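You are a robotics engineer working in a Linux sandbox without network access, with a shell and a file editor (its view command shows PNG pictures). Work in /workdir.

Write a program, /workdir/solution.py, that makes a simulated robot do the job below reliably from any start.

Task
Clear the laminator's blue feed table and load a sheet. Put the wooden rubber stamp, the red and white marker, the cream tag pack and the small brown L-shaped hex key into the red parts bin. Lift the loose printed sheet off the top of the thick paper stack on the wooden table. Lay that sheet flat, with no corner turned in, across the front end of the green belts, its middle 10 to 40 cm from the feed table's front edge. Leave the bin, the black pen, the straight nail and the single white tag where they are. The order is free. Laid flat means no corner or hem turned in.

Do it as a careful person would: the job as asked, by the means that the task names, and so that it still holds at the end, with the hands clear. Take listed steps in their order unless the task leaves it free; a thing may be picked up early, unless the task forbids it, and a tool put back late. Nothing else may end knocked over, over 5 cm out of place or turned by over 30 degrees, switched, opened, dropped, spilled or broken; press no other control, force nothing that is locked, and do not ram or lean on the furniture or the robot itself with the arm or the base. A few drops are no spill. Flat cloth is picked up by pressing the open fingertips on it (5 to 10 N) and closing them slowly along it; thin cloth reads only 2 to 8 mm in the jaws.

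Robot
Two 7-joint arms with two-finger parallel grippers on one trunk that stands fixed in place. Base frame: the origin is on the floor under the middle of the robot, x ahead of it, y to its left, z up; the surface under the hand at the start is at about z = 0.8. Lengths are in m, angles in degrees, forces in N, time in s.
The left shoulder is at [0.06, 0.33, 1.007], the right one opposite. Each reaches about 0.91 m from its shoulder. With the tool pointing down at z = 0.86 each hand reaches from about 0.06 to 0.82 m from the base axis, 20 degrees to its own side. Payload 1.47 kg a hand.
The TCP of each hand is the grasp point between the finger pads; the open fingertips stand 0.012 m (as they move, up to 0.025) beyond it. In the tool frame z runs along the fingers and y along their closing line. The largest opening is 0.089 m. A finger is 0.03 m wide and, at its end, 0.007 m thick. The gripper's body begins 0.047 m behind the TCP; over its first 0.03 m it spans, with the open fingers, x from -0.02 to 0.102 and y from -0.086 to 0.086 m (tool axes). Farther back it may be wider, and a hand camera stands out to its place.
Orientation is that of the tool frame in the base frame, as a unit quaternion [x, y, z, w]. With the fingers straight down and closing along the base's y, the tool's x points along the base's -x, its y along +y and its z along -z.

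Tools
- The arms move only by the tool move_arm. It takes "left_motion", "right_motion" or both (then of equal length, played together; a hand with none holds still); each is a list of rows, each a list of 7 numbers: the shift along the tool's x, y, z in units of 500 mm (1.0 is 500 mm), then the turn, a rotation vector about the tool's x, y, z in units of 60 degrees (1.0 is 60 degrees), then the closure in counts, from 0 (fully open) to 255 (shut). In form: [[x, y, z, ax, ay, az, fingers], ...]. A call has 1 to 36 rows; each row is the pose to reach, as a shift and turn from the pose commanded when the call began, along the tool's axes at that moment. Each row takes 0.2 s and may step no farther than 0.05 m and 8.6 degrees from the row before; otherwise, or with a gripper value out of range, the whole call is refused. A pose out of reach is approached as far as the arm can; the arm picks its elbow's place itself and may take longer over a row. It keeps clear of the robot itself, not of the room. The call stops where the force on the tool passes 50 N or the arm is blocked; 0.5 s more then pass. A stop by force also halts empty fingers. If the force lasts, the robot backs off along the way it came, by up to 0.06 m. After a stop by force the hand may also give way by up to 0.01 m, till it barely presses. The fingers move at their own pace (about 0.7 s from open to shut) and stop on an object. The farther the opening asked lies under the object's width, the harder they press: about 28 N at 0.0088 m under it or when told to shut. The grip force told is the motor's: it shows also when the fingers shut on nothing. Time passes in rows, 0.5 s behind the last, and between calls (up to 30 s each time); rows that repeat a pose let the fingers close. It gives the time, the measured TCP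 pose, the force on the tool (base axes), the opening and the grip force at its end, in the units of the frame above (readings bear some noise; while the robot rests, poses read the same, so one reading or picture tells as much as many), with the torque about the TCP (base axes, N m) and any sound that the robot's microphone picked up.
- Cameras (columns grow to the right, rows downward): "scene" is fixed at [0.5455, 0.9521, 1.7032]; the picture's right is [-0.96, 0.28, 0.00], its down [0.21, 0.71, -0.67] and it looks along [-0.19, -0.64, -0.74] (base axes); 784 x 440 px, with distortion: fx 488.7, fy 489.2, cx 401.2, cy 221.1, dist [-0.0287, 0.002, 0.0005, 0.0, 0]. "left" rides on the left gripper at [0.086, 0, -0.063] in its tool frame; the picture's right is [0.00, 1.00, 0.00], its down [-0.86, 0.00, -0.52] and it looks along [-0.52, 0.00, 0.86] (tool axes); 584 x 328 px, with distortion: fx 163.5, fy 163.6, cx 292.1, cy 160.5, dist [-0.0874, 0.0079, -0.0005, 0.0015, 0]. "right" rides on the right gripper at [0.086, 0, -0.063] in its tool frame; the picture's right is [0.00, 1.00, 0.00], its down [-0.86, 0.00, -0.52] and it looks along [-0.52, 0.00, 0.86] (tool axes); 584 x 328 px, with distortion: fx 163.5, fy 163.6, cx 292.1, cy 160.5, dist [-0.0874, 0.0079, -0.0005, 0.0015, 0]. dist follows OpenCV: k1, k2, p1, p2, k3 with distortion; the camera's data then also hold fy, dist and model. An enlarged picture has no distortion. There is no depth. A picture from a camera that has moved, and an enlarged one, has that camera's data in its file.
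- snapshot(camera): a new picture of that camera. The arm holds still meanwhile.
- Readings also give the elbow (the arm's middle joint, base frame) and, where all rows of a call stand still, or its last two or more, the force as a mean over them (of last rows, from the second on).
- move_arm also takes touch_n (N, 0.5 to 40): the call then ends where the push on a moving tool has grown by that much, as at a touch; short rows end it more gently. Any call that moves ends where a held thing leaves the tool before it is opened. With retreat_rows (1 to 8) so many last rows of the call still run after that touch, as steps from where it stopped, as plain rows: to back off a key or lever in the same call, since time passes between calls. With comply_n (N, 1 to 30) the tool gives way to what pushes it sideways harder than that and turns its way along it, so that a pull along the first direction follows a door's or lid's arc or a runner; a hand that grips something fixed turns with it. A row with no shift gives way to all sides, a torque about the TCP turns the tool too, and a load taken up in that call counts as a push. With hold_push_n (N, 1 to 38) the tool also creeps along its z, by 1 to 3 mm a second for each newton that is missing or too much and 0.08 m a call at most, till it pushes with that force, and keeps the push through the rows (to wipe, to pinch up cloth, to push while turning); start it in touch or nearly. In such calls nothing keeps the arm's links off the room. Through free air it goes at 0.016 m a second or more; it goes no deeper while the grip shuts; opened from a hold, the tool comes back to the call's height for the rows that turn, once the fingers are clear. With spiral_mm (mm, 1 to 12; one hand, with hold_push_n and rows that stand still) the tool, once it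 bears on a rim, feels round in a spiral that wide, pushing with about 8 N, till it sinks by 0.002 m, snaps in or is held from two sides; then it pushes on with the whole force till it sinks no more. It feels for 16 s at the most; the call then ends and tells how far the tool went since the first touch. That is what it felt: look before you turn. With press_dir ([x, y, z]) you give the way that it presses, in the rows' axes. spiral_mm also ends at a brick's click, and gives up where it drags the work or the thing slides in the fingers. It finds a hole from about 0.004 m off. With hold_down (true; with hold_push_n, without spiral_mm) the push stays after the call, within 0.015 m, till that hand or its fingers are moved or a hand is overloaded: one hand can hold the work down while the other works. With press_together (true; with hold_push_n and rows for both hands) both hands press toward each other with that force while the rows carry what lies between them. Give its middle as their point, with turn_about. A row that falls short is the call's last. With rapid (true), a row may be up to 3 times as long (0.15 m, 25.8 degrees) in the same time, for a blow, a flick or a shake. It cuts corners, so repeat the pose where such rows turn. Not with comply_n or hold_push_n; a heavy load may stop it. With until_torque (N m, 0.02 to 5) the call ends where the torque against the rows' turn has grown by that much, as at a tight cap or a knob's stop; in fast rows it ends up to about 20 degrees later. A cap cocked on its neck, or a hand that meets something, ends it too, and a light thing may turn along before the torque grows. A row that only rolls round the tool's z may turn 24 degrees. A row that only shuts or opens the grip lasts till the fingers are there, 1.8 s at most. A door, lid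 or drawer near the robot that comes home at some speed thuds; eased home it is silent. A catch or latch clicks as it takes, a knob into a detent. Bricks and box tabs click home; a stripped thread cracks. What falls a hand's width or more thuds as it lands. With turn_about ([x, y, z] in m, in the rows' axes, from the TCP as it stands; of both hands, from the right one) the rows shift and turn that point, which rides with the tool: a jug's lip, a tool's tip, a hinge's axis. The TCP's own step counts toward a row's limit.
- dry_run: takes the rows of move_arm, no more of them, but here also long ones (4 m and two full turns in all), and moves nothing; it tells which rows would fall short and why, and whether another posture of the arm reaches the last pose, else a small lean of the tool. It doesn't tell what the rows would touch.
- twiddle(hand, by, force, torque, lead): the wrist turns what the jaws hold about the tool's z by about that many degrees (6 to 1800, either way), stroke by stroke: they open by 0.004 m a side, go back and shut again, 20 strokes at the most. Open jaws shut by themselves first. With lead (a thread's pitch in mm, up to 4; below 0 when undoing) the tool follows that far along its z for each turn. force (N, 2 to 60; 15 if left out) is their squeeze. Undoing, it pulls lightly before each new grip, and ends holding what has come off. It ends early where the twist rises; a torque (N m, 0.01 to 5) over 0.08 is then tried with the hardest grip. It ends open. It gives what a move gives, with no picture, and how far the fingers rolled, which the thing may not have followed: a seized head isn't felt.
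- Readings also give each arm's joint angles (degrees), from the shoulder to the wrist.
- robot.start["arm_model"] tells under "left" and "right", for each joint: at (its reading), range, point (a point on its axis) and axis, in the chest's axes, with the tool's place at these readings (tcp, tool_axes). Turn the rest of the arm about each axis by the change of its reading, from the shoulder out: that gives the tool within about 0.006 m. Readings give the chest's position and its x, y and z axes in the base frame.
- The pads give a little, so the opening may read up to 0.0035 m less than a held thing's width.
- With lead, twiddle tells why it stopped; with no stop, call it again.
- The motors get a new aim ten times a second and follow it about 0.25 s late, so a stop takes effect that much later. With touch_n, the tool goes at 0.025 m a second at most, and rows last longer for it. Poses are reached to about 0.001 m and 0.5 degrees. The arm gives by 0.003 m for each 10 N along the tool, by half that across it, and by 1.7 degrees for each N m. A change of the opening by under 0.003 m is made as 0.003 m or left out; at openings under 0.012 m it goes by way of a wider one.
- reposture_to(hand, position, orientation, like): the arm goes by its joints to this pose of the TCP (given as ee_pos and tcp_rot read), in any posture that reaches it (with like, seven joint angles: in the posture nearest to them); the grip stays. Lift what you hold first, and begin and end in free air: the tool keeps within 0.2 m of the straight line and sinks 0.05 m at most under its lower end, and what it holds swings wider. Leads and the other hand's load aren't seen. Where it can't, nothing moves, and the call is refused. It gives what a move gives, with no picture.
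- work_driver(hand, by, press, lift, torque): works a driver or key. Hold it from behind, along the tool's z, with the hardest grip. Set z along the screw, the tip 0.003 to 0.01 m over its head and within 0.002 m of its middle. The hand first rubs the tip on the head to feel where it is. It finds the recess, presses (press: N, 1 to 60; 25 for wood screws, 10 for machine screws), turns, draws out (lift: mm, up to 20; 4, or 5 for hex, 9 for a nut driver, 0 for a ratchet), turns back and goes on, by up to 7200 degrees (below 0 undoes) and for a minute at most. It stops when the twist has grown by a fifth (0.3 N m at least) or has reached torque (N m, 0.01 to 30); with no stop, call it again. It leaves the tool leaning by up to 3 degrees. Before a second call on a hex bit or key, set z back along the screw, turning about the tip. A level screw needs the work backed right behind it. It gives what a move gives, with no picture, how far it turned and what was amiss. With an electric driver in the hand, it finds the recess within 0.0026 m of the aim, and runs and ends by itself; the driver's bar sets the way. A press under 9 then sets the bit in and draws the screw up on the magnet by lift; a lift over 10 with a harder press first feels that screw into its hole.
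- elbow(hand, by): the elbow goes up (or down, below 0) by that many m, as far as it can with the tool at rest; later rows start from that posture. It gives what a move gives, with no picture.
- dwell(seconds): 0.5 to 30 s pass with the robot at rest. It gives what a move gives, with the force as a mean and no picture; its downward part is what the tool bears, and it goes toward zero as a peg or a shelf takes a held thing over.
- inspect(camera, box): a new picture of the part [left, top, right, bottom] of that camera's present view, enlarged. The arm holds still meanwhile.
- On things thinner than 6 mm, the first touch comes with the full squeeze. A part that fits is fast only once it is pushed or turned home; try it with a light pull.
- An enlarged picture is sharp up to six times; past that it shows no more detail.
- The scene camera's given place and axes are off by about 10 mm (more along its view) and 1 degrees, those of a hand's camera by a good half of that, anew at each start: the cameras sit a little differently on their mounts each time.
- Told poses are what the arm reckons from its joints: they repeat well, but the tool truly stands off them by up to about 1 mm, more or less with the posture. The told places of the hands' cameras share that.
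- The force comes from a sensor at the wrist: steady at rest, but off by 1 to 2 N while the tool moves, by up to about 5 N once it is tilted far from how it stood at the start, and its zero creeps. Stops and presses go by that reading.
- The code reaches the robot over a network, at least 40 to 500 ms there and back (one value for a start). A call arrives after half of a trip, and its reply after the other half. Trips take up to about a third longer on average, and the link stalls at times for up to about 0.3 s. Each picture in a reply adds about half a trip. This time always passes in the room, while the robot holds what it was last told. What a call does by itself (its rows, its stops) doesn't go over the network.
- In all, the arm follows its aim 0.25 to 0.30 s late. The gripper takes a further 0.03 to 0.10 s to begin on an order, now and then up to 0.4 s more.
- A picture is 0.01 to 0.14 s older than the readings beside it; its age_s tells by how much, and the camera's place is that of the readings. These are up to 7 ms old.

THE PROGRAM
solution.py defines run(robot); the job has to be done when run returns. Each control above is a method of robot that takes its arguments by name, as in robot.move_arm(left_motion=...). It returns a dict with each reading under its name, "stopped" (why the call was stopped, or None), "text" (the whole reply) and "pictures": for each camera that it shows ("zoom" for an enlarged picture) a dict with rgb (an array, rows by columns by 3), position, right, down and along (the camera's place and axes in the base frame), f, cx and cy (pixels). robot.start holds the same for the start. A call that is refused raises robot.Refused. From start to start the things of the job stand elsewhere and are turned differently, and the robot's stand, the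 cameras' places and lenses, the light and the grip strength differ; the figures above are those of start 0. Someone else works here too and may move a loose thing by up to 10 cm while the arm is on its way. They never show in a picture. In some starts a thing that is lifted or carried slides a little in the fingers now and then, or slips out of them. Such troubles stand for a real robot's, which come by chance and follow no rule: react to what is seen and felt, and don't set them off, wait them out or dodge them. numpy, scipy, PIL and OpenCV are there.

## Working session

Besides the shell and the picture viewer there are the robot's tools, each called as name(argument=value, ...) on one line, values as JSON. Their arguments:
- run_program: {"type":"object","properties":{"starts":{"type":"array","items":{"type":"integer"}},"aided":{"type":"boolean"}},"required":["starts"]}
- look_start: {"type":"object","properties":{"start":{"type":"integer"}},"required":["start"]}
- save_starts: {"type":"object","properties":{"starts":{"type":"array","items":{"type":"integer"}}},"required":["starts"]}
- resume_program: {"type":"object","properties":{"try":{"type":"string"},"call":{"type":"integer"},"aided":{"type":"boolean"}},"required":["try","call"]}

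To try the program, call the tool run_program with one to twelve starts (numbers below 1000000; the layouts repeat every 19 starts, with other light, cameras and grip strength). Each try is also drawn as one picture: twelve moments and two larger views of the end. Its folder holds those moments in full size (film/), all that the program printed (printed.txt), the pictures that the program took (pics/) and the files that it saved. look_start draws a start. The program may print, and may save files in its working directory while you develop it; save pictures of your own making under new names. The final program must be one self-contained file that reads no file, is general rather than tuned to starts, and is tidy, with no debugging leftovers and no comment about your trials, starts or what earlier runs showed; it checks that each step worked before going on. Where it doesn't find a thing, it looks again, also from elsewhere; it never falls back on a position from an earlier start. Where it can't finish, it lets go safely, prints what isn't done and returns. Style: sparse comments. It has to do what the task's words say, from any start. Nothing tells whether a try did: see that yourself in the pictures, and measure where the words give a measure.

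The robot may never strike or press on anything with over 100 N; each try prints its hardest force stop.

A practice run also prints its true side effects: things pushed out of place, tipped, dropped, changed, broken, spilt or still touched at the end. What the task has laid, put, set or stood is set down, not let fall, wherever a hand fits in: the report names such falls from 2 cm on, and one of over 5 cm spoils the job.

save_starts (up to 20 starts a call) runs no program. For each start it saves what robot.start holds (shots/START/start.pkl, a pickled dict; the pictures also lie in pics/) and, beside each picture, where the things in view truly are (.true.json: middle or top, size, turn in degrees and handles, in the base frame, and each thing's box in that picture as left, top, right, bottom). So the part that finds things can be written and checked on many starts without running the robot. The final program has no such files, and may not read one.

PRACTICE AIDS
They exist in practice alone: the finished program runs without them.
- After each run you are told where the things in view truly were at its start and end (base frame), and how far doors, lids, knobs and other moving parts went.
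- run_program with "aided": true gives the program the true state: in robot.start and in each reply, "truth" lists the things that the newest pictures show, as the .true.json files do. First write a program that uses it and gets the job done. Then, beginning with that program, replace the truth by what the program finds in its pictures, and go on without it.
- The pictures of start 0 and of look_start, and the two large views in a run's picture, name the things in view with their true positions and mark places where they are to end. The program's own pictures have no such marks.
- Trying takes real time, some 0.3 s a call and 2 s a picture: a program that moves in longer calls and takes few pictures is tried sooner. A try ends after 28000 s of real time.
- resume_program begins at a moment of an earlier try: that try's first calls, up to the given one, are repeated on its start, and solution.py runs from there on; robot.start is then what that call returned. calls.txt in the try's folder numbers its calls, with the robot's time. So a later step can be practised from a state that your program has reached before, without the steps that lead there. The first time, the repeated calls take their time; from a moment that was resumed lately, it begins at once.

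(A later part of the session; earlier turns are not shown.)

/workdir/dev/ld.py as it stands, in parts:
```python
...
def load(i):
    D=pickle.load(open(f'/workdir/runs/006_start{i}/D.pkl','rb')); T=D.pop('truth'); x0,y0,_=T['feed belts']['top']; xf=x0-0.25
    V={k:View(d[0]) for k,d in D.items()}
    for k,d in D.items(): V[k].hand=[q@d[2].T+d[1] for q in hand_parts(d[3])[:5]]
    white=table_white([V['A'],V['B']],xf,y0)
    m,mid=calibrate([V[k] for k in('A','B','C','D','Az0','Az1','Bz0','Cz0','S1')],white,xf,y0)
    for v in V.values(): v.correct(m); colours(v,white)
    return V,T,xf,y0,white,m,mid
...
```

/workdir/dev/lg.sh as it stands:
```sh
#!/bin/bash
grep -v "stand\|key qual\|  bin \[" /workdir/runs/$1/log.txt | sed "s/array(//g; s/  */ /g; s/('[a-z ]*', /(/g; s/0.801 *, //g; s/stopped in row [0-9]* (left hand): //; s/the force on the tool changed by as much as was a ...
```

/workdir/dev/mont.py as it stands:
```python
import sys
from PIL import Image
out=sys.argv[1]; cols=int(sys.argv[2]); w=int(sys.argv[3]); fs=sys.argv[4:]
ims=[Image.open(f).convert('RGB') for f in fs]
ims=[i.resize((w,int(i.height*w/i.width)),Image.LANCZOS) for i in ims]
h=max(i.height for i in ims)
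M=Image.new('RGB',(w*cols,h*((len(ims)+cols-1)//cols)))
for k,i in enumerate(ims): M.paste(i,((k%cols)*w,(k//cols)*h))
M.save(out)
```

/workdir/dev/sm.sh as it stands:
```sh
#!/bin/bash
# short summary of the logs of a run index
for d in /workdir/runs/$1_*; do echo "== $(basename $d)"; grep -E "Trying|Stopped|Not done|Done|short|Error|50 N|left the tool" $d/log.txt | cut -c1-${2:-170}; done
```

run_program(starts=[19,20,22,26,32,33,36,39], aided=true)

```text
start 19: the program ran to its end; ended at 1115 s after 489 calls; force stops 1, the hardest at 54 N; side effects: belts was changed; hex key was dropped, not set down; hex key was let fall 14 cm into its place; picture: runs/027_start19/film.png
truly, at the start (base frame, m): rubber stamp middle [0.51, -0.108, 0.84], turned -102.0 degrees; parts bin middle [0.73, 0.11, 0.864], turned 0.0 degrees; hex key middle [0.545, 0.225, 0.803], turned 74.0 degrees; outsize tag pack middle [0.335, -0.037, 0.819], turned -83.0 degrees; marker pen middle [0.44, -0.02, 0.809], turned 0.0 degrees; printed sheet middle [0.395, 0.711, 1.048], its own corners [[0.2, 0.905, 1.048], [0.291, 0.457, 1.048], [0.59, 0.518, 1.048], [0.499, 0.966, 1.048]], 100% lying open; feed belts top [0.44, 0.115, 0.802], turned -90.0 degrees; front belt roller middle [0.254, 0.116, 0.774], turned to 0.0 degrees (shut 0.0, open 360.0)
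truly, at the end (base frame, m): rubber stamp middle [0.709, 0.055, 0.821], turned -102.0 degrees; parts bin middle [0.714, 0.115, 0.864], turned -1.0 degrees; hex key middle [0.535, 0.088, 0.803], turned 157.0 degrees; outsize tag pack middle [0.733, 0.144, 0.835], turned -171.0 degrees; marker pen middle [0.711, 0.117, 0.815], turned 127.0 degrees; printed sheet middle [0.395, 0.711, 1.043], its own corners [[0.2, 0.905, 1.043], [0.291, 0.457, 1.043], [0.59, 0.518, 1.043], [0.499, 0.966, 1.043]], 100% lying open; feed belts top [0.44, 0.115, 0.802], turned -90.0 degrees
truly, parts that move: front belt roller turns from 0 (shut) to 360 (open) degrees: 0 at the start, 0 to 0 on the way, 0 at the end; side guide slides from 0 (shut) to 30 (open) mm: 0 at the start, 0 to 0 on the way, 0 at the end; guide clamp screw turns from 0 (shut) to 180 (open) degrees: 0 at the start, 0 to 0 on the way, 0 at the end; knee stop slides from 0 (shut) to 8 (open) mm: 0 at the start, 0 to 0 on the way, 0 at the end; conveyor belts slides from 0 (shut) to 500000 (open) mm: 0 at the start, -17.7 to 0 on the way, -17.3 at the end

start 20: the program ran to its end; ended at 633 s after 267 calls; force stops 0; side effects: stamp was dropped, not set down; rubber stamp was let fall 17 cm into its place; picture: runs/027_start20/film.png
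truly, at the start (base frame, m): rubber stamp middle [0.5, 0.326, 0.84], turned -81.0 degrees; parts bin middle [0.73, 0.21, 0.864], turned 0.0 degrees; hex key middle [0.587, 0.32, 0.803], turned -29.0 degrees; outsize tag pack middle [0.322, 0.209, 0.819], turned -11.0 degrees; marker pen middle [0.468, 0.05, 0.809], turned 161.0 degrees; printed sheet middle [0.395, 0.811, 1.048], its own corners [[0.2, 1.005, 1.048], [0.291, 0.557, 1.048], [0.59, 0.618, 1.048], [0.499, 1.066, 1.048]], 100% lying open; feed belts top [0.44, 0.215, 0.802], turned -90.0 degrees
truly, at the end (base frame, m): rubber stamp middle [0.664, 0.344, 0.816], turned -64.0 degrees; parts bin middle [0.731, 0.21, 0.864], turned 0.0 degrees; hex key middle [0.738, 0.268, 0.807], turned -20.0 degrees; outsize tag pack middle [0.747, 0.248, 0.835], turned 53.0 degrees; marker pen middle [0.739, 0.212, 0.813], turned -61.0 degrees; printed sheet middle [0.395, 0.811, 1.048], its own corners [[0.2, 1.005, 1.048], [0.291, 0.557, 1.048], [0.59, 0.618, 1.048], [0.499, 1.066, 1.048]], 100% lying open; feed belts top [0.44, 0.215, 0.802], turned -90.0 degrees
truly, parts that move: front belt roller turns from 0 (shut) to 360 (open) degrees: 0 at the start, 0 to 0 on the way, 0 at the end; side guide slides from 0 (shut) to 30 (open) mm: 0 at the start, 0 to 0 on the way, 0 at the end; guide clamp screw turns from 0 (shut) to 180 (open) degrees: 0 at the start, 0 to 0 on the way, 0 at the end; knee stop slides from 0 (shut) to 8 (open) mm: 0 at the start, 0 to 0 on the way, 0 at the end; conveyor belts slides from 0 (shut) to 500000 (open) mm: 0 at the start, 0 to 0.1 on the way, 0 at the end

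start 22: the program ran to its end; ended at 1406 s after 563 calls; force stops 8, the hardest at 50 N; side effects: hex key was dropped, not set down; hex key was let fall 14 cm into its place; picture: runs/027_start22/film.png
truly, at the start (base frame, m): rubber stamp middle [0.53, 0.07, 0.84], turned -90.0 degrees; parts bin middle [0.73, 0.11, 0.864], turned 0.0 degrees; hex key middle [0.432, 0.107, 0.803], turned -90.0 degrees; outsize tag pack middle [0.32, 0.17, 0.819], turned -90.0 degrees; marker pen middle [0.44, -0.02, 0.809], turned 0.0 degrees; printed sheet middle [0.395, 0.711, 1.048], its own corners [[0.2, 0.905, 1.048], [0.291, 0.457, 1.048], [0.59, 0.518, 1.048], [0.499, 0.966, 1.048]], 100% lying open; feed belts top [0.44, 0.115, 0.802], turned -90.0 degrees; guide clamp screw middle [0.5, 0.488, 0.859], turned to 0.0 degrees (shut 0.0, open 180.0); printed sheet bundle middle [0.394, 0.741, 1.032], turned -79.0 degrees; front belt roller middle [0.254, 0.116, 0.774], turned to 0.0 degrees (shut 0.0, open 360.0)
truly, at the end (base frame, m): rubber stamp middle [0.714, 0.044, 0.821], turned -89.0 degrees; parts bin middle [0.732, 0.11, 0.864], turned 0.0 degrees; hex key middle [0.628, 0.1, 0.803], turned -90.0 degrees; outsize tag pack middle [0.727, 0.101, 0.823], turned -180.0 degrees; marker pen middle [0.741, 0.158, 0.813], turned 149.0 degrees; printed sheet middle [0.395, 0.714, 1.043], its own corners [[0.202, 0.909, 1.043], [0.289, 0.461, 1.043], [0.589, 0.519, 1.043], [0.501, 0.968, 1.043]], 100% lying open; feed belts top [0.44, 0.115, 0.802], turned -90.0 degrees
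truly, parts that move: guide clamp screw turns from 0 (shut) to 180 (open) degrees: 0 at the start, 0 to 0 on the way, 0 at the end; front belt roller turns from 0 (shut) to 360 (open) degrees: 0 at the start, 0 to 0 on the way, 0 at the end; side guide slides from 0 (shut) to 30 (open) mm: 0 at the start, 0 to 0 on the way, 0 at the end; conveyor belts slides from 0 (shut) to 500000 (open) mm: 0 at the start, 0 to 1.6 on the way, 1.6 at the end

start 26: the program ran to its end; ended at 1727 s after 809 calls; force stops 0; side effects: stamp was dropped, not set down; hex key was dropped, not set down; tag pack was dropped, not set down; rubber stamp was let fall 14 cm into its place; hex key was let fall 15 cm into its place; outsize tag pack was let fall 15 cm into its place; picture: runs/027_start26/film.png
truly, at the start (base frame, m): rubber stamp middle [0.545, 0.161, 0.84], turned 123.0 degrees; parts bin middle [0.73, 0.11, 0.864], turned 0.0 degrees; hex key middle [0.362, 0.023, 0.803], turned 131.0 degrees; outsize tag pack middle [0.433, 0.321, 0.819], turned 9.0 degrees; marker pen middle [0.447, 0.18, 0.809], turned 3.0 degrees; printed sheet middle [0.395, 0.711, 1.048], its own corners [[0.2, 0.905, 1.048], [0.291, 0.457, 1.048], [0.59, 0.518, 1.048], [0.499, 0.966, 1.048]], 100% lying open; feed belts top [0.44, 0.115, 0.802], turned -90.0 degrees; guide clamp screw middle [0.5, 0.488, 0.859], turned to 0.0 degrees (shut 0.0, open 180.0); front belt roller middle [0.254, 0.116, 0.774], turned to 0.0 degrees (shut 0.0, open 360.0); printed sheet bundle middle [0.394, 0.741, 1.032], turned -79.0 degrees; blank tag middle [0.487, 0.411, 0.8], its own corners [[0.434, 0.421, 0.8], [0.443, 0.38, 0.8], [0.539, 0.401, 0.8], [0.53, 0.442, 0.8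]], 100% lying open
truly, at the end (base frame, m): rubber stamp middle [0.612, 0.071, 0.816], turned -141.0 degrees; parts bin middle [0.732, 0.11, 0.864], turned -1.0 degrees; hex key middle [0.632, 0.048, 0.803], turned 134.0 degrees; outsize tag pack middle [0.631, 0.16, 0.846], turned 139.0 degrees; marker pen middle [0.738, 0.115, 0.813], turned 118.0 degrees; printed sheet middle [0.395, 0.711, 1.048], its own corners [[0.2, 0.905, 1.048], [0.291, 0.457, 1.048], [0.59, 0.518, 1.048], [0.499, 0.966, 1.048]], 100% lying open; feed belts top [0.44, 0.115, 0.802], turned -90.0 degrees
truly, parts that move: guide clamp screw turns from 0 (shut) to 180 (open) degrees: 0 at the start, 0 to 0 on the way, 0 at the end; front belt roller turns from 0 (shut) to 360 (open) degrees: 0 at the start, 0 to 0 on the way, 0 at the end; side guide slides from 0 (shut) to 30 (open) mm: 0 at the start, 0 to 0 on the way, 0 at the end; knee stop slides from 0 (shut) to 8 (open) mm: 0 at the start, 0 to 0 on the way, 0 at the end; conveyor belts slides from 0 (shut) to 500000 (open) mm: 0 at the start, 0 to 0.1 on the way, 0.1 at the end

start 32: the program ran to its end; ended at 1089 s after 483 calls; force stops 6, the hardest at 50 N; side effects: hex key was dropped, not set down; hex key was let fall 16 cm into its place; picture: runs/027_start32/film.png
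truly, at the start (base frame, m): rubber stamp middle [0.522, 0.218, 0.84], turned 151.0 degrees; parts bin middle [0.78, 0.06, 0.864], turned 0.0 degrees; hex key middle [0.363, 0.067, 0.803], turned -172.0 degrees; outsize tag pack middle [0.493, 0.125, 0.819], turned -165.0 degrees; marker pen middle [0.555, -0.089, 0.809], turned -27.0 degrees; printed sheet middle [0.445, 0.661, 1.048], its own corners [[0.25, 0.855, 1.048], [0.341, 0.407, 1.048], [0.64, 0.468, 1.048], [0.549, 0.916, 1.048]], 100% lying open; feed belts top [0.49, 0.065, 0.802], turned -90.0 degrees; front belt roller middle [0.304, 0.066, 0.774], turned to 0.0 degrees (shut 0.0, open 360.0)
truly, at the end (base frame, m): rubber stamp middle [0.763, -0.002, 0.821], turned 42.0 degrees; parts bin middle [0.784, 0.06, 0.864], turned 0.0 degrees; hex key middle [0.681, -0.013, 0.803], turned -31.0 degrees; outsize tag pack middle [0.786, 0.069, 0.823], turned -63.0 degrees; marker pen middle [0.835, 0.038, 0.816], turned -85.0 degrees; printed sheet middle [0.448, 0.678, 1.043], its own corners [[0.265, 0.883, 1.043], [0.329, 0.43, 1.043], [0.631, 0.473, 1.043], [0.567, 0.926, 1.043]], 100% lying open; feed belts top [0.49, 0.065, 0.802], turned -90.0 degrees
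truly, parts that move: front belt roller turns from 0 (shut) to 360 (open) degrees: 0 at the start, 0 to 0 on the way, 0 at the end; side guide slides from 0 (shut) to 30 (open) mm: 0 at the start, 0 to 0 on the way, 0 at the end; guide clamp screw turns from 0 (shut) to 180 (open) degrees: 0 at the start, 0 to 0 on the way, 0 at the end; conveyor belts slides from 0 (shut) to 500000 (open) mm: 0 at the start, 0 to 2.2 on the way, 2.2 at the end

start 33: the program ran to its end; ended at 1091 s after 462 calls; force stops 1, the hardest at 50 N; side effects: none; picture: runs/027_start33/film.png
truly, at the start (base frame, m): rubber stamp middle [0.492, 0.156, 0.84], turned 6.0 degrees; parts bin middle [0.73, 0.16, 0.864], turned 0.0 degrees; hex key middle [0.444, 0.373, 0.803], turned -96.0 degrees; outsize tag pack middle [0.394, 0.22, 0.819], turned 22.0 degrees; marker pen middle [0.548, 0.03, 0.809], turned 1.0 degrees; printed sheet middle [0.395, 0.761, 1.048], its own corners [[0.2, 0.955, 1.048], [0.291, 0.507, 1.048], [0.59, 0.568, 1.048], [0.499, 1.016, 1.048]], 100% lying open; feed belts top [0.44, 0.165, 0.802], turned -90.0 degrees; guide clamp screw middle [0.5, 0.538, 0.859], turned to 0.0 degrees (shut 0.0, open 180.0); printed sheet bundle middle [0.394, 0.791, 1.032], turned -79.0 degrees; printed sheet bundle middle [0.395, 0.791, 1.009], turned -78.0 degrees; printed sheet bundle middle [0.396, 0.791, 0.987], turned -79.0 degrees; printed sheet bundle middle [0.395, 0.791, 0.964], turned -79.0 degrees; blank tag middle [0.487, 0.461, 0.8], its own corners [[0.434, 0.471, 0.8], [0.443, 0.43, 0.8], [0.539, 0.451, 0.8], [0.53, 0.492, 0.8]], 100% lying open; printed sheet bundle middle [0.395, 0.791, 0.941], turned -79.0 degrees; side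 guide middle [0.576, 0.447, 0.823], slid to 0.0 (shut 0.0, open 0.03); pen cap middle [0.551, 0.443, 0.805], turned -89.0 degrees
truly, at the end (base frame, m): rubber stamp middle [0.718, 0.089, 0.828], turned -179.0 degrees; parts bin middle [0.73, 0.159, 0.864], turned 0.0 degrees; hex key middle [0.751, 0.22, 0.807], turned 26.0 degrees; outsize tag pack middle [0.738, 0.15, 0.825], turned 132.0 degrees; marker pen middle [0.726, 0.216, 0.818], turned 24.0 degrees; printed sheet middle [0.395, 0.761, 1.048], its own corners [[0.2, 0.955, 1.048], [0.291, 0.507, 1.048], [0.59, 0.568, 1.048], [0.499, 1.016, 1.048]], 100% lying open; feed belts top [0.44, 0.165, 0.802], turned -90.0 degrees
truly, parts that move: guide clamp screw turns from 0 (shut) to 180 (open) degrees: 0 at the start, 0 to 0 on the way, 0 at the end; side guide slides from 0 (shut) to 30 (open) mm: 0 at the start, 0 to 0 on the way, 0 at the end; front belt roller turns from 0 (shut) to 360 (open) degrees: 0 at the start, 0 to 0 on the way, 0 at the end; conveyor belts slides from 0 (shut) to 500000 (open) mm: 0 at the start, -0.2 to 0 on the way, -0.1 at the end

start 36: the program ran to its end; ended at 774 s after 359 calls; force stops 0; side effects: stamp was dropped, not set down; rubber stamp was let fall 16 cm into its place; picture: runs/027_start36/film.png
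truly, at the start (base frame, m): rubber stamp middle [0.425, 0.182, 0.84], turned -6.0 degrees; parts bin middle [0.73, 0.11, 0.864], turned 0.0 degrees; hex key middle [0.432, 0.016, 0.803], turned 179.0 degrees; outsize tag pack middle [0.47, 0.276, 0.819], turned 170.0 degrees; marker pen middle [0.354, -0.059, 0.809], turned 4.0 degrees; printed sheet middle [0.395, 0.711, 1.048], its own corners [[0.2, 0.905, 1.048], [0.291, 0.457, 1.048], [0.59, 0.518, 1.048], [0.499, 0.966, 1.048]], 100% lying open; feed belts top [0.44, 0.115, 0.802], turned -90.0 degrees
truly, at the end (base frame, m): rubber stamp middle [0.673, 0.07, 0.825], turned 148.0 degrees; parts bin middle [0.781, 0.134, 0.864], turned 0.0 degrees; hex key middle [0.657, -0.101, 0.803], turned -171.0 degrees; outsize tag pack middle [0.78, 0.126, 0.834], turned -54.0 degrees; marker pen middle [0.809, 0.141, 0.813], turned 94.0 degrees; printed sheet middle [0.395, 0.711, 1.043], its own corners [[0.2, 0.905, 1.043], [0.291, 0.457, 1.043], [0.59, 0.518, 1.043], [0.499, 0.966, 1.043]], 100% lying open; feed belts top [0.44, 0.115, 0.802], turned -90.0 degrees
truly, parts that move: front belt roller turns from 0 (shut) to 360 (open) degrees: 0 at the start, 0 to 0 on the way, 0 at the end; side guide slides from 0 (shut) to 30 (open) mm: 0 at the start, 0 to 0 on the way, 0 at the end; guide clamp screw turns from 0 (shut) to 180 (open) degrees: 0 at the start, 0 to 0 on the way, 0 at the end; conveyor belts slides from 0 (shut) to 500000 (open) mm: 0 at the start, 0 to 0 on the way, 0 at the end

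start 39: the program ran to its end; ended at 1320 s after 573 calls; force stops 0; side effects: none; picture: runs/027_start39/film.png
truly, at the start (base frame, m): rubber stamp middle [0.5, 0.326, 0.84], turned -81.0 degrees; parts bin middle [0.73, 0.21, 0.864], turned 0.0 degrees; hex key middle [0.587, 0.32, 0.803], turned -29.0 degrees; outsize tag pack middle [0.322, 0.209, 0.819], turned -11.0 degrees; marker pen middle [0.468, 0.05, 0.809], turned 161.0 degrees; printed sheet middle [0.395, 0.811, 1.048], its own corners [[0.2, 1.005, 1.048], [0.291, 0.557, 1.048], [0.59, 0.618, 1.048], [0.499, 1.066, 1.048]], 100% lying open; feed belts top [0.44, 0.215, 0.802], turned -90.0 degrees; guide clamp screw middle [0.5, 0.588, 0.859], turned to 0.0 degrees (shut 0.0, open 180.0)
truly, at the end (base frame, m): rubber stamp middle [0.627, 0.129, 0.816], turned 180.0 degrees; parts bin middle [0.731, 0.21, 0.864], turned 0.0 degrees; hex key middle [0.527, 0.268, 0.802], turned 165.0 degrees; outsize tag pack middle [0.747, 0.254, 0.833], turned 45.0 degrees; marker pen middle [0.724, 0.206, 0.814], turned -59.0 degrees; printed sheet middle [0.395, 0.811, 1.048], its own corners [[0.2, 1.005, 1.048], [0.291, 0.557, 1.048], [0.59, 0.618, 1.048], [0.499, 1.066, 1.048]], 100% lying open; feed belts top [0.44, 0.215, 0.802], turned -90.0 degrees
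truly, parts that move: guide clamp screw turns from 0 (shut) to 180 (open) degrees: 0 at the start, 0 to 0 on the way, 0 at the end; front belt roller turns from 0 (shut) to 360 (open) degrees: 0 at the start, 0 to 0 on the way, 0 at the end; side guide slides from 0 (shut) to 30 (open) mm: 0 at the start, 0 to 0 on the way, 0 at the end; conveyor belts slides from 0 (shut) to 500000 (open) mm: 0 at the start, 0 to 0.6 on the way, 0.6 at the end
```

```bash
cd /workdir && dev/sm.sh 027 | grep -v "DROPPED\|left the tool"
```

```text
== 027_start19
Trying again: the stamp slipped out.
Trying again: the stamp slipped out.
Trying again: the hex key was missed.
   short [0.5347 0.048  0.8241] [0.534, 0.0479, 0.8471] [-22.0, 36.2, 68.0, 122.9, -90.0, 59.1, 24.5]
Trying again: the fingers met something beside the hex key.
Trying again: the hex key was missed.
Trying again: the hex key was missed.
Trying again: the hex key was missed.
Trying again: the hex key was missed.
Trying again: the hex key was missed.
Not done: the hex key is not in the bin.
== 027_start20
Done.
== 027_start22
   stop left stopped in row 24 (left hand): the force on the tool passed its limit at 50 N (the reading [0.6035, 0.0495, 0.8268] [0.0, -0.3, 2.1] 0.0
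   stop left stopped in row 6 (left hand): the force on the tool passed its limit at 50 N (the readings [0.6049, 0.1363, 0.8266] [-0.4, -0.8, 1.8] 0.0
   stop left stopped in row 6 (left hand): the force on the tool passed its limit at 50 N (the readings [0.6097, 0.1431, 0.8266] [-0.8, 0.0, 1.5] 0.0
   stop left stopped in row 24 (left hand): the force on the tool passed its limit at 50 N (the reading [0.606, 0.0508, 0.8267] [-1.6, -0.5, 3.2] 0.0
Trying again: there is no room for the hand round the hex key.
   stop left stopped in row 24 (left hand): the force on the tool passed its limit at 50 N (the reading [0.607, 0.0502, 0.8262] [-0.2, 1.5, 2.5] 0.0
Trying again: the fingers met something beside the hex key.
   stop left stopped in row 5 (left hand): the force on the tool passed its limit at 50 N (the readings [0.6076, 0.1462, 0.8267] [0.5, 0.3, 0.7] 0.0
Trying again: the fingers met something beside the hex key.
Trying again: the hex key lies too close to something else.
   stop left stopped in row 12 (left hand): the force on the tool passed its limit at 50 N (the reading [0.606, -0.0762, 0.8267] [0.9, 0.6, 3.7] 0.0
Trying again: there is no room for the hand round the hex key.
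   short [ 0.5573 -0.0774  0.8226] [0.5612, -0.0619, 0.8228] [30.7, 30.6, 12.6, 118.4, 34.0, -7.1, -130.1]
   short [ 0.5633 -0.0542  0.8258] [0.5613, -0.0618, 0.8227] [29.0, 30.7, 14.2, 118.6, 33.6, -7.2, -130.4]
Trying again: there is no room for the hand round the hex key.
   stop left stopped in row 6 (left hand): the force on the tool passed its limit at 50 N (the readings [0.6079, 0.1365, 0.8268] [0.1, 0.0, 0.5] 0.0
Trying again: there is no room for the hand round the hex key.
Not done: the hex key is not in the bin.
== 027_start26
Trying again: the tag pack lies too close to something else.
Trying again: the tag pack lies too close to something else.
Trying again: the tag pack lies too close to something else.
Trying again: there is no room for the hand round the hex key.
Trying again: there is no room for the hand round the hex key.
Trying again: there is no room for the hand round the hex key.
Trying again: there is no room for the hand round the hex key.
Trying again: there is no room for the hand round the hex key.
Trying again: there is no room for the hand round the hex key.
Trying again: there is no room for the hand round the hex key.
Trying again: there is no room for the hand round the stamp.
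Trying again: there is no room for the hand round the stamp.
Trying again: there is no room for the hand round the stamp.
Trying again: there is no room for the hand round the stamp.
Trying again: there is no room for the hand round the stamp.
Trying again: there is no room for the hand round the stamp.
Trying again: there is no room for the hand round the stamp.
Not done: the hex key is not in the bin; the tag pack is not in the bin; the stamp is not in the bin.
== 027_start32
Trying again: there is no room for the hand round the stamp.
Trying again: there is no room for the hand round the stamp.
Trying again: there is no room for the hand round the stamp.
Trying again: there is no room for the hand round the stamp.
   stop left stopped in row 4 (left hand): the force on the tool passed its limit at 50 N (the readings [0.6649, -0.137, 0.8235] [1.2, 0.8, 2.3] 0.0
   stop left stopped in row 6 (left hand): the force on the tool passed its limit at 50 N (the readings [0.6687, 0.0411, 0.825] [-0.7, -1.2, 2.3] 0.0
Trying again: there is no room for the hand round the hex key.
Trying again: there is no room for the hand round the hex key.
   short [ 0.6689 -0.1231  0.8234] [0.6697, -0.1122, 0.8224] [29.3, 47.8, 8.2, 88.4, 6.8, 7.4, -108.6]
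   short [ 0.6697 -0.1042  0.8254] [0.6697, -0.1121, 0.8223] [28.7, 47.7, 8.9, 88.8, 6.8, 6.9, -108.8]
Trying again: there is no room for the hand round the hex key.
   stop left stopped in row 5 (left hand): the force on the tool passed its limit at 50 N (the readings [0.6785, 0.0415, 0.8237] [-1.1, -0.8, 2.2] 0.0
Trying again: there is no room for the hand round the hex key.
   stop left stopped in row 36 (left hand): the force on the tool passed its limit at 50 N (the reading [0.6767, -0.1198, 0.8234] [-0.6, -1.0, 3.1] 0.0
Trying again: there is no room for the hand round the hex key.
Trying again: there is no room for the hand round the hex key.
   stop left stopped in row 11 (left hand): the force on the tool passed its limit at 50 N (the reading [0.6782, -0.0154, 0.8235] [-0.2, -0.1, 0.9] 0.0
Trying again: there is no room for the hand round the hex key.
   stop left stopped in row 35 (left hand): the force on the tool passed its limit at 50 N (the reading [0.6686, -0.1451, 0.8242] [-1.8, 0.1, 3.2] 0.0
Trying again: there is no room for the hand round the hex key.
Not done: the hex key is not in the bin.
== 027_start33
   stop left stopped in row 20 (left hand): the force on the tool passed its limit at 50 N (the reading [0.5688, 0.1799, 0.8284] [-0.1, 0.5, -0.2] 0.0
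   short [0.5205 0.1003 0.8287] [0.5166, 0.0935, 0.8258] [15.2, 16.5, 17.1, 124.7, -39.5, 36.1, 2.9]
   short [0.5382 0.2474 0.8286] [0.5344, 0.2542, 0.8256] [-28.8, 11.4, 34.2, 135.5, 24.1, 25.3, -166.7]
   short [0.6292 0.042  0.9021] [0.6229, 0.0505, 0.9895] [31.9, 60.8, 22.8, 23.2, -44.4, 114.0, 121.1]
Trying again: cannot get over the marker.
   short [0.6288 0.0422 0.9021] [0.6211, 0.0505, 0.9903] [31.2, 60.6, 25.1, 23.4, -45.7, 114.6, 122.0]
Trying again: cannot get over the marker.
   short [0.6281 0.0418 0.9021] [0.6219, 0.0493, 0.991] [32.4, 62.3, 24.8, 20.2, -46.6, 115.4, 120.7]
Trying again: cannot get over the marker.
   short [0.708  0.2001 1.0194] [0.624, 0.0385, 0.9773] [43.7, 61.3, -26.4, 26.2, -4.3, 107.3, 112.3]
   short [0.624  0.0385 1.    ] [0.6233, 0.0391, 0.9807] [43.7, 61.2, -26.4, 25.8, -4.3, 107.7, 112.2]
Done.
== 027_start36
   short [ 0.6383 -0.0819  0.8241] [0.6383, -0.0719, 0.8241] [23.9, 64.2, 27.3, 45.0, -25.8, 76.0, -121.4]
   short [ 0.6383 -0.0639  0.8271] [0.6382, -0.0715, 0.824] [22.7, 62.6, 27.8, 48.3, -25.6, 73.8, -121.0]
   short [ 0.6382 -0.0715  1.    ] [0.6364, -0.0722, 0.9307] [30.2, 66.6, 25.9, 20.9, -23.6, 94.1, -125.7]
   short [ 0.6364 -0.0722  1.    ] [0.6357, -0.0718, 0.9359] [30.9, 62.5, 16.6, 26.8, -14.7, 91.2, -126.8]
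Trying again: there is no room for the hand round the hex key.
Trying again: there is no room for the hand round the hex key.
Trying again: there is no room for the hand round the hex key.
Trying again: there is no room for the hand round the hex key.
Trying again: there is no room for the hand round the hex key.
Trying again: there is no room for the hand round the hex key.
Trying again: there is no room for the hand round the hex key.
Not done: the hex key is not in the bin; the stamp is not in the bin.
== 027_start39
Trying again: the hex key was missed.
Trying again: the hex key was missed.
Trying again: the hex key was missed.
Trying again: the hex key was missed.
Trying again: the hex key was missed.
   short [0.5727 0.349  0.8258] [0.577, 0.3638, 0.8244] [-46.9, 27.3, 46.7, 116.3, -28.7, 46.8, 137.8]
   short [0.5839 0.3678 0.8274] [0.5775, 0.364, 0.8244] [-46.4, 28.2, 46.5, 114.9, -28.4, 48.6, 136.7]
   short [0.5775 0.364  1.    ] [0.5787, 0.3547, 0.9985] [-54.0, 14.2, 57.1, 101.4, -12.6, 71.0, 126.2]
Trying again: the hex key was missed.
Trying again: the hex key was missed.
Trying again: there is no room for the hand round the stamp.
Trying again: there is no room for the hand round the stamp.
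Trying again: there is no room for the hand round the stamp.
Trying again: there is no room for the hand round the stamp.
Trying again: there is no room for the hand round the stamp.
Trying again: there is no room for the hand round the stamp.
Trying again: there is no room for the hand round the stamp.
Trying again: there is no room for the hand round the stamp.
Not done: the hex key is not in the bin; the stamp is not in the bin.
```

```bash
cd /workdir && for d in runs/01[0-7]_* runs/020_* runs/026_*; do [ -f $d/log.txt ] && grep -B3 "slipped\|no longer\|turned\|missed" $d/log.txt | grep "left the tool\|Trying" | sed "s/.*is now the//; s/Trying again: the//" | cut -c1-45 | tr '\n' ' ' | sed "s|^|$(basename $d) |;s/$/\n/"; done | grep -v "^$" | cut -c1-330; ls -d runs/01[0-7]_* runs/020_* runs/026_* | wc -l
```

```text
013_start19   [0.5503, 0.0352, 0.9811] [-0.2, -0.3, -0.5]  marker slipped out. 
013_start26   [0.5073, 0.225, 1.01] [-0.2, 0.7, -0.3] 0.0  tag pack slipped out.   [0.5193, 0.2716, 0.9463] [0.3, 0.5, -0.1] 0  tag pack slipped out. 
013_start29  marker was missed. 
017_start104   [0.4369, 0.0302, 0.9735] [-0.1, 0.0, -0.2]   marker slipped out.   [0.6228, 0.156, 1.0249] [0.0, 0.1, -0.2] 0.  stamp slipped out.  stamp is no longer where it lay.  stamp was missed.  stamp was missed.  stamp is no longer where it lay.  stamp is no longer where it lay.  stamp was missed.  stamp is no longer where
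017_start106  marker was missed. 
017_start110   [0.5026, 0.011, 0.9818] [-0.1, 0.0, 0.0] 0.  marker slipped out. 
017_start97   [0.3996, -0.0413, 0.97] [0.3, -0.4, -0.7] 0  marker slipped out. 
020_start114   [0.3368, -0.0533, 0.9851] [0.5, 0.1, 0.2] 0  tag pack slipped out.   [0.3452, -0.0724, 0.979] [0.3, 0.4, 0.0] 0.  tag pack slipped out. 
020_start116  hex key is no longer where it lay.  hex key is no longer where it lay. 
020_start119  tag pack slipped out. 
026_start137  marker is no longer where it lay.  marker is no longer where it lay. 
026_start138   [0.3906, 0.3636, 0.9652] [-0.6, -0.3, 0.2]   tag pack slipped out.   [0.5409, 0.2471, 1.0276] [-0.1, -0.5, 0.4]   stamp slipped out. 
026_start150   [0.4944, 0.2698, 0.9839] [-0.3, 0.3, 0.2] 0  tag pack slipped out. 
55
```

```bash
cd /workdir && dev/lg.sh 027_start39 150 | grep -A9 "plan hex" | grep "plan hex\|close hex\|down\|gripped\|Trying\|rake" | head -50; dev/lg.sh 027_start39 250 | grep survey | cut -c1-250 | tail -22 | head -8
```

```text
plan hex key [-119. 0. 0. 8. 25. 111. -0. -8. 1.] [ 6. 7. 20. 34. 54.] -170 0.045
close hex key [ 0.4866 -0.0328 0. -0.9442] 
 down [ 0.0002 -0. -0.0024] [-0.4, -0.4, 0.6]
 gripped [ 0.0005 -0.0003 -0.0013] 0.0217 [-3.6, -0.3, 8.0]
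Trying again: DROPPED hex key at [0.6177 0.3103 0.98 ].
plan hex key [-29. 0. 0. 18. 40. -87. 1. 11. 0.] [ 5. 5. 31. 48. 54.] 30 0.056
close hex key [ 8.3498 -0.9067 0. -2.5607] 
 down [ 0. 0.0001 -0.0043] [-0.3, 0.1, 0.6]
 gripped [0.0016 0.0004 0.0001] 0.0 [-1.4, 0.1, 7.9]
Trying again: the hex key was missed.
plan hex key [-138. 0. 0. 8. 41. -50. -1. 9. 0.] [ 6. 7. 15. 34. 54.] -10 0.045
close hex key [-0.4447 1.3683 0. 0.4579] 
 down [ 0.0006 -0. -0.0025] [-0.2, 0.3, 0.7]
 gripped [ 0.0006 -0. -0.0025] 0.0 [-1.7, -0.1, 7.6]
Trying again: the hex key was missed.
plan hex key [150. 0. 0. 17. -71. 90. -16. -14. 6.] [ 9. 5. 23. 15. 6.] 0 0.04
close hex key [-0.0432 1.6143 0. 1.2715] 
 down [ 0.0003 0.0001 -0.0019] [-0.4, -0.2, 0.7]
 gripped [ 0.0027 -0.0002 0.0006] 0.0 [2.0, -0.6, 6.0]
Trying again: the hex key was missed.
plan hex key [ -0. 0. 0. 12. -67. 71. -8. -7. 15.] [ 4. 6. 24. 17. 7.] -10 0.045
close hex key [-0.1393 0.7301 0. 1.1494] 
 down [-0.0004 0.0012 -0.0025] [-0.8, 0.5, 0.5]
 gripped [-0.0004 0.0012 -0.0025] 0.0 [-1.2, -0.2, 7.5]
Trying again: the hex key was missed.
plan hex key [-162. 0. 0. -1. -73. 140. 8. 2. 6.] [ 5. 4. 15. 21. 16.] 170 0.045
close hex key [-0.8524 -0.8293 0. 0.1416] 
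 down [ 0.0003 0. -0.0027] [-1.0, 0.1, 1.0]
 gripped [ 0.0016 -0.0001 0.0004] 0.0 [-0.7, -1.0, 7.2]
Trying again: the hex key was missed.
plan hex key [ 119. 0. 0. 6. -42. -119. 14. 2. 5.] [-1. 5. 14. 16. 6.] 170 0.045
 rake hex key [0.001 0.0006 0.0005] [0.655 0.3965 0.8253] [-0.0823 -0.0475 0. ] [-0.5 0.866 0. ] [ 0. 0. -1.] [-40.2, 42.4, 43.1, 92.7, -32.8, 58.2, 1
 raked [ 0.0043 0.0148 -0.0009] [7.1, 18.4, 4.9]
plan hex key [113. 0. 0. 12. -59. 53. -17. -0. 12.] [18. 5. 14. 12. 5.] -170 0.045
close hex key [-53.5777 -6.9998 0. 182.667 ] 
plan hex key [207. 0. 0. 12. -57. 54. -15. -1. 12.] [16. 5. 15. 14. 5.] 10 0.045
close hex key [ 44.8471 -0. 0. -180.0055] 
plan hex key [241. 0. 0. -2. -74. 120. 8. -1. 7.] [15. 4. 15. 18. 20.] -170 0.045
 down [-0.0008 0.0007 -0.0024] [-0.8, 0.1, 0.9]
 gripped [ 0.0004 -0.0035 -0.0017] 0.003 [-2.3, -3.5, 7.4]
Trying again: DROPPED hex key at [0.6181 0.3008 0.985 ].
plan hex key [-189. 0. 0. 8. -51. 37. -21. 1. 11.] [-12. 4. 12. 33. 6.] -90 0.075
 rake hex key [-0.0002 0. -0.0006] [0.6238 0.3112 0.8244] [-0.1429 -0.0825 0. ] [-0.5 0.866 0. ] [ 0.5332 0.3078 -0.788 ] [-109.6, -45.4, 122.0, 126.5
 raked [ 0. 0. -0.0006] [5.0, 1.9, 5.7]
plan hex key [-12. 0. 0. -3. -76. 127. 9. 4. 0.] [31. 5. 13. 13. 21.] -180 0.04
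close hex key [ 0.0141 -0.8743 0. 0.5057] 
 down [ 0.0009 0.0003 -0.0018] [-0.7, 0.0, 1.0]
 gripped [ 0.0009 0.0003 -0.0018] 0.0 [-0.6, -0.7, 6.7]
Trying again: the hex key was missed.
plan hex key [-101. 0. 0. 17. -73. 89. -14. -14. 8.] [31. 5. 20. 18. 7.] -180 0.04
survey {'stamp': ([ 0.6391, 0.1594, -78.7479])), 'hex key': ([ 0.6223, 0.2878, 121.449 ]))}
survey {'stamp': ([ 0.6397, 0.1596, -77.3155])), 'hex key': ([ 0.5357, 0.2536, 132.8318]))}
survey {'stamp': ([ 0.6391, 0.1592, -78.7479])), 'hex key': ([ 0.5363, 0.2539, 132.8952]))}
survey {'stamp': ([ 0.6398, 0.1593, -78.7479])), 'hex key': ([ 0.5361, 0.2547, 132.7452]))}
survey {'stamp': ([ 0.6269, 0.1088, -90.2704])), 'hex key': ([ 0.5361, 0.2546, 132.872 ]))}
survey {'stamp': ([ 0.6268, 0.108 , -90.7479])), 'hex key': ([ 0.5366, 0.2551, 134.2924]))}
survey {'stamp': ([ 0.627 , 0.1085, -89.3155])), 'hex key': ([ 0.536 , 0.2546, 132.9413]))}
survey {'stamp': ([ 0.6267, 0.1088, -89.793 ])), 'hex key': ([ 0.536 , 0.2547, 132.7449]))}
```

```bash
cd /workdir && dev/lg.sh 027_start20 200 | tail -14; for s in 20 26 32 36 39 22; do ls runs/027_start$s/pics/*left.png | tail -1; done > /tmp/l.txt; python3 dev/mont.py m.png 2 640 $(cat /tmp/l.txt) | tail -1
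```

```text
 in bin stamp [ 0.7657 0.2759 0.805 149.7748] [0.7306 0.2097 0.805 0.3466]
survey {}
survey {}
Done.
END scene rubber stamp [0.664, 0.344, 0.816]
END scene parts bin [0.731, 0.21, 0.864]
END scene hex key [0.738, 0.268, 0.807]
END scene outsize tag pack [0.747, 0.248, 0.835]
END scene marker pen [0.739, 0.212, 0.813]
END left rubber stamp [0.664, 0.344, 0.816]
END left parts bin [0.731, 0.21, 0.864]
END left hex key [0.738, 0.268, 0.807]
END left outsize tag pack [0.747, 0.248, 0.835]
END left marker pen [0.739, 0.212, 0.813]
```

View /workdir/m.png

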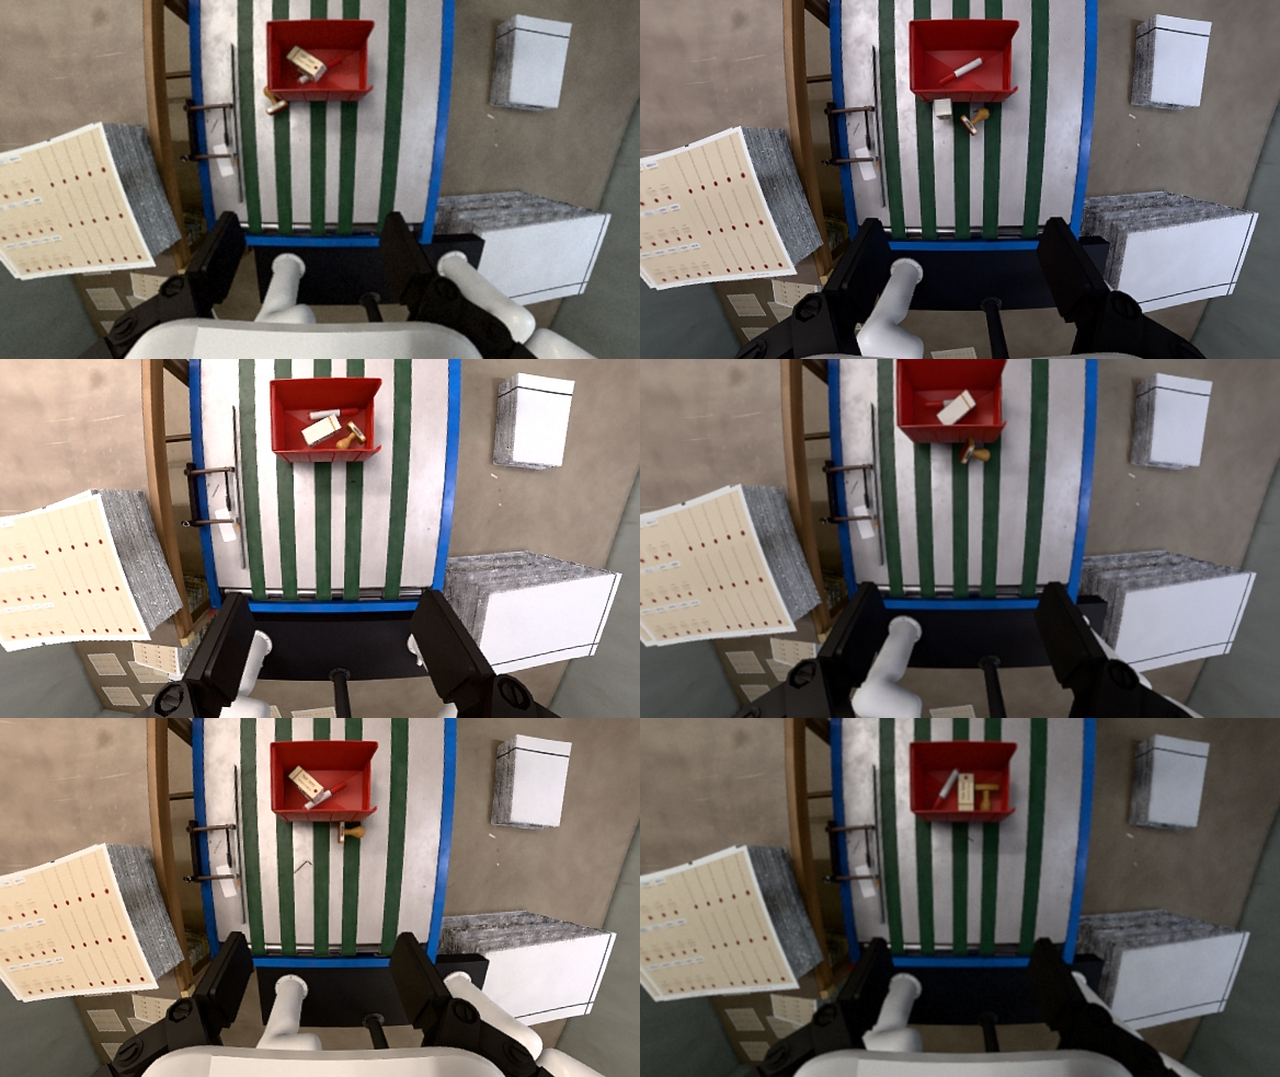

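```bash
cd /workdir && grep -h "rake \|stand" runs/027_start32/log.txt | python3 -c "
import sys,re
for l in sys.stdin:
    g=re.findall(r'\[[^\]]*\]',l)
    if 'rake' in l: print('rake',l.split()[1],g[1],g[2],g[3],g[4],g[5])
    else:
        e=eval(g[1])
        if e[2]<1.24 : print('  stand',l.split()[1],g[0],g[1])
" | cut -c1-220 | awk '!/stand -10/' | head -50; python3 - <<'EOF'
import pickle
s=pickle.load(open('/workdir/shots/0/start.pkl','rb'))
import numpy as np
print(s['arm_model']['left'])
EOF
```

```text
rake hex [0.6685 0.0653 0.8244] [ 0.    -0.205  0.   ] [-0.7071 -0.7071  0.    ] [ 0.4353 -0.4353 -0.788 ] [-5.8, 37.9, 31.1, 112.1, 12.3, 0.4, -133.1]
rake hex [0.6687 0.0631 0.8244] [ 0.    -0.205  0.   ] [-0.7071 -0.7071  0.    ] [ 0.4353 -0.4353 -0.788 ] [-6.1, 38.2, 30.9, 111.9, 6.0, 0.6, -127.5]
rake hex [0.6685 0.0611 0.8244] [ 0.    -0.205  0.   ] [-0.7071 -0.7071  0.    ] [ 0.4353 -0.4353 -0.788 ] [-8.1, 39.1, 32.3, 111.8, -2.1, 0.7, -120.7]
rake hex [0.6696 0.0605 0.8244] [ 0.    -0.205  0.   ] [-0.7071 -0.7071  0.    ] [ 0.4353 -0.4353 -0.788 ] [-13.2, 41.9, 35.0, 110.2, -26.9, 1.7, -100.4]
rake hex [0.6688 0.0569 0.8244] [ 0.    -0.205  0.   ] [-0.7071 -0.7071  0.    ] [ 0.4353 -0.4353 -0.788 ] [-4.7, 38.4, 30.4, 111.3, 9.2, 0.4, -129.8]
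rake hex [0.6769 0.0525 0.8244] [ 0.    -0.205  0.   ] [-0.7071 -0.7071  0.    ] [ 0.4353 -0.4353 -0.788 ] [-17.1, 46.7, 39.5, 105.4, -46.5, 5.4, -85.4]
rake hex [0.6773 0.0515 0.8244] [ 0.    -0.205  0.   ] [-0.7071 -0.7071  0.    ] [ 0.4353 -0.4353 -0.788 ] [-13.0, 44.0, 35.5, 107.0, -33.2, 3.2, -94.9]
rake hex [0.6779 0.0297 0.8244] [ 0.    -0.165  0.   ] [-0.7071 -0.7071  0.    ] [ 0.4353 -0.4353 -0.788 ] [-9.7, 45.2, 34.3, 104.2, -37.0, 4.3, -89.9]
rake hex [0.6781 0.0263 0.8244] [ 0.    -0.165  0.   ] [-0.7071 -0.7071  0.    ] [ 0.4353 -0.4353 -0.788 ] [-10.2, 46.1, 35.1, 103.4, -39.9, 4.9, -87.4]
rake hex [0.6782 0.0231 0.8244] [ 0.    -0.165  0.   ] [-0.7071 -0.7071  0.    ] [ 0.4353 -0.4353 -0.788 ] [-9.6, 46.2, 34.8, 103.1, -40.1, 4.7, -87.0]
{'at': [77.24, -32.31, -27.59, 84.68, -17.27, 123.3, -136.29], 'range': [[-175.0, 175.0], [-116.0, 118.0], [-175.0, 175.0], [-3.0, 181.0], [-175.0, 175.0], [-95.0, 178.0], [-175.0, 175.0]], 'point': [[0.06, 0.33, 0.0], [0.06, 0.33, 0.0], [0.0254, 0.4827, 0.2476], [0.0578, 0.4498, 0.2725], [0.251, 0.2968, 0.5227], [0.251, 0.2968, 0.5227], [0.306, 0.2442, 0.4258]], 'axis': [[0.0, 0.0, -1.0], [0.9753, 0.2208, 0.0], [0.118, -0.5213, -0.8452], [0.7779, 0.5775, -0.2476], [-0.6036, 0.5772, -0.55], [0.691, 0.7229, 0.0005], [-0.0011, 0.0004, 1.0]], 'slides': [False, False, False, False, False, False, False], 'tcp': [0.3062, 0.2442, 0.276], 'tool_axes': [[-1.0, -0.0001, -0.0011], [-0.0001, 1.0, -0.0005], [0.0011, -0.0004, -1.0]]}
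```

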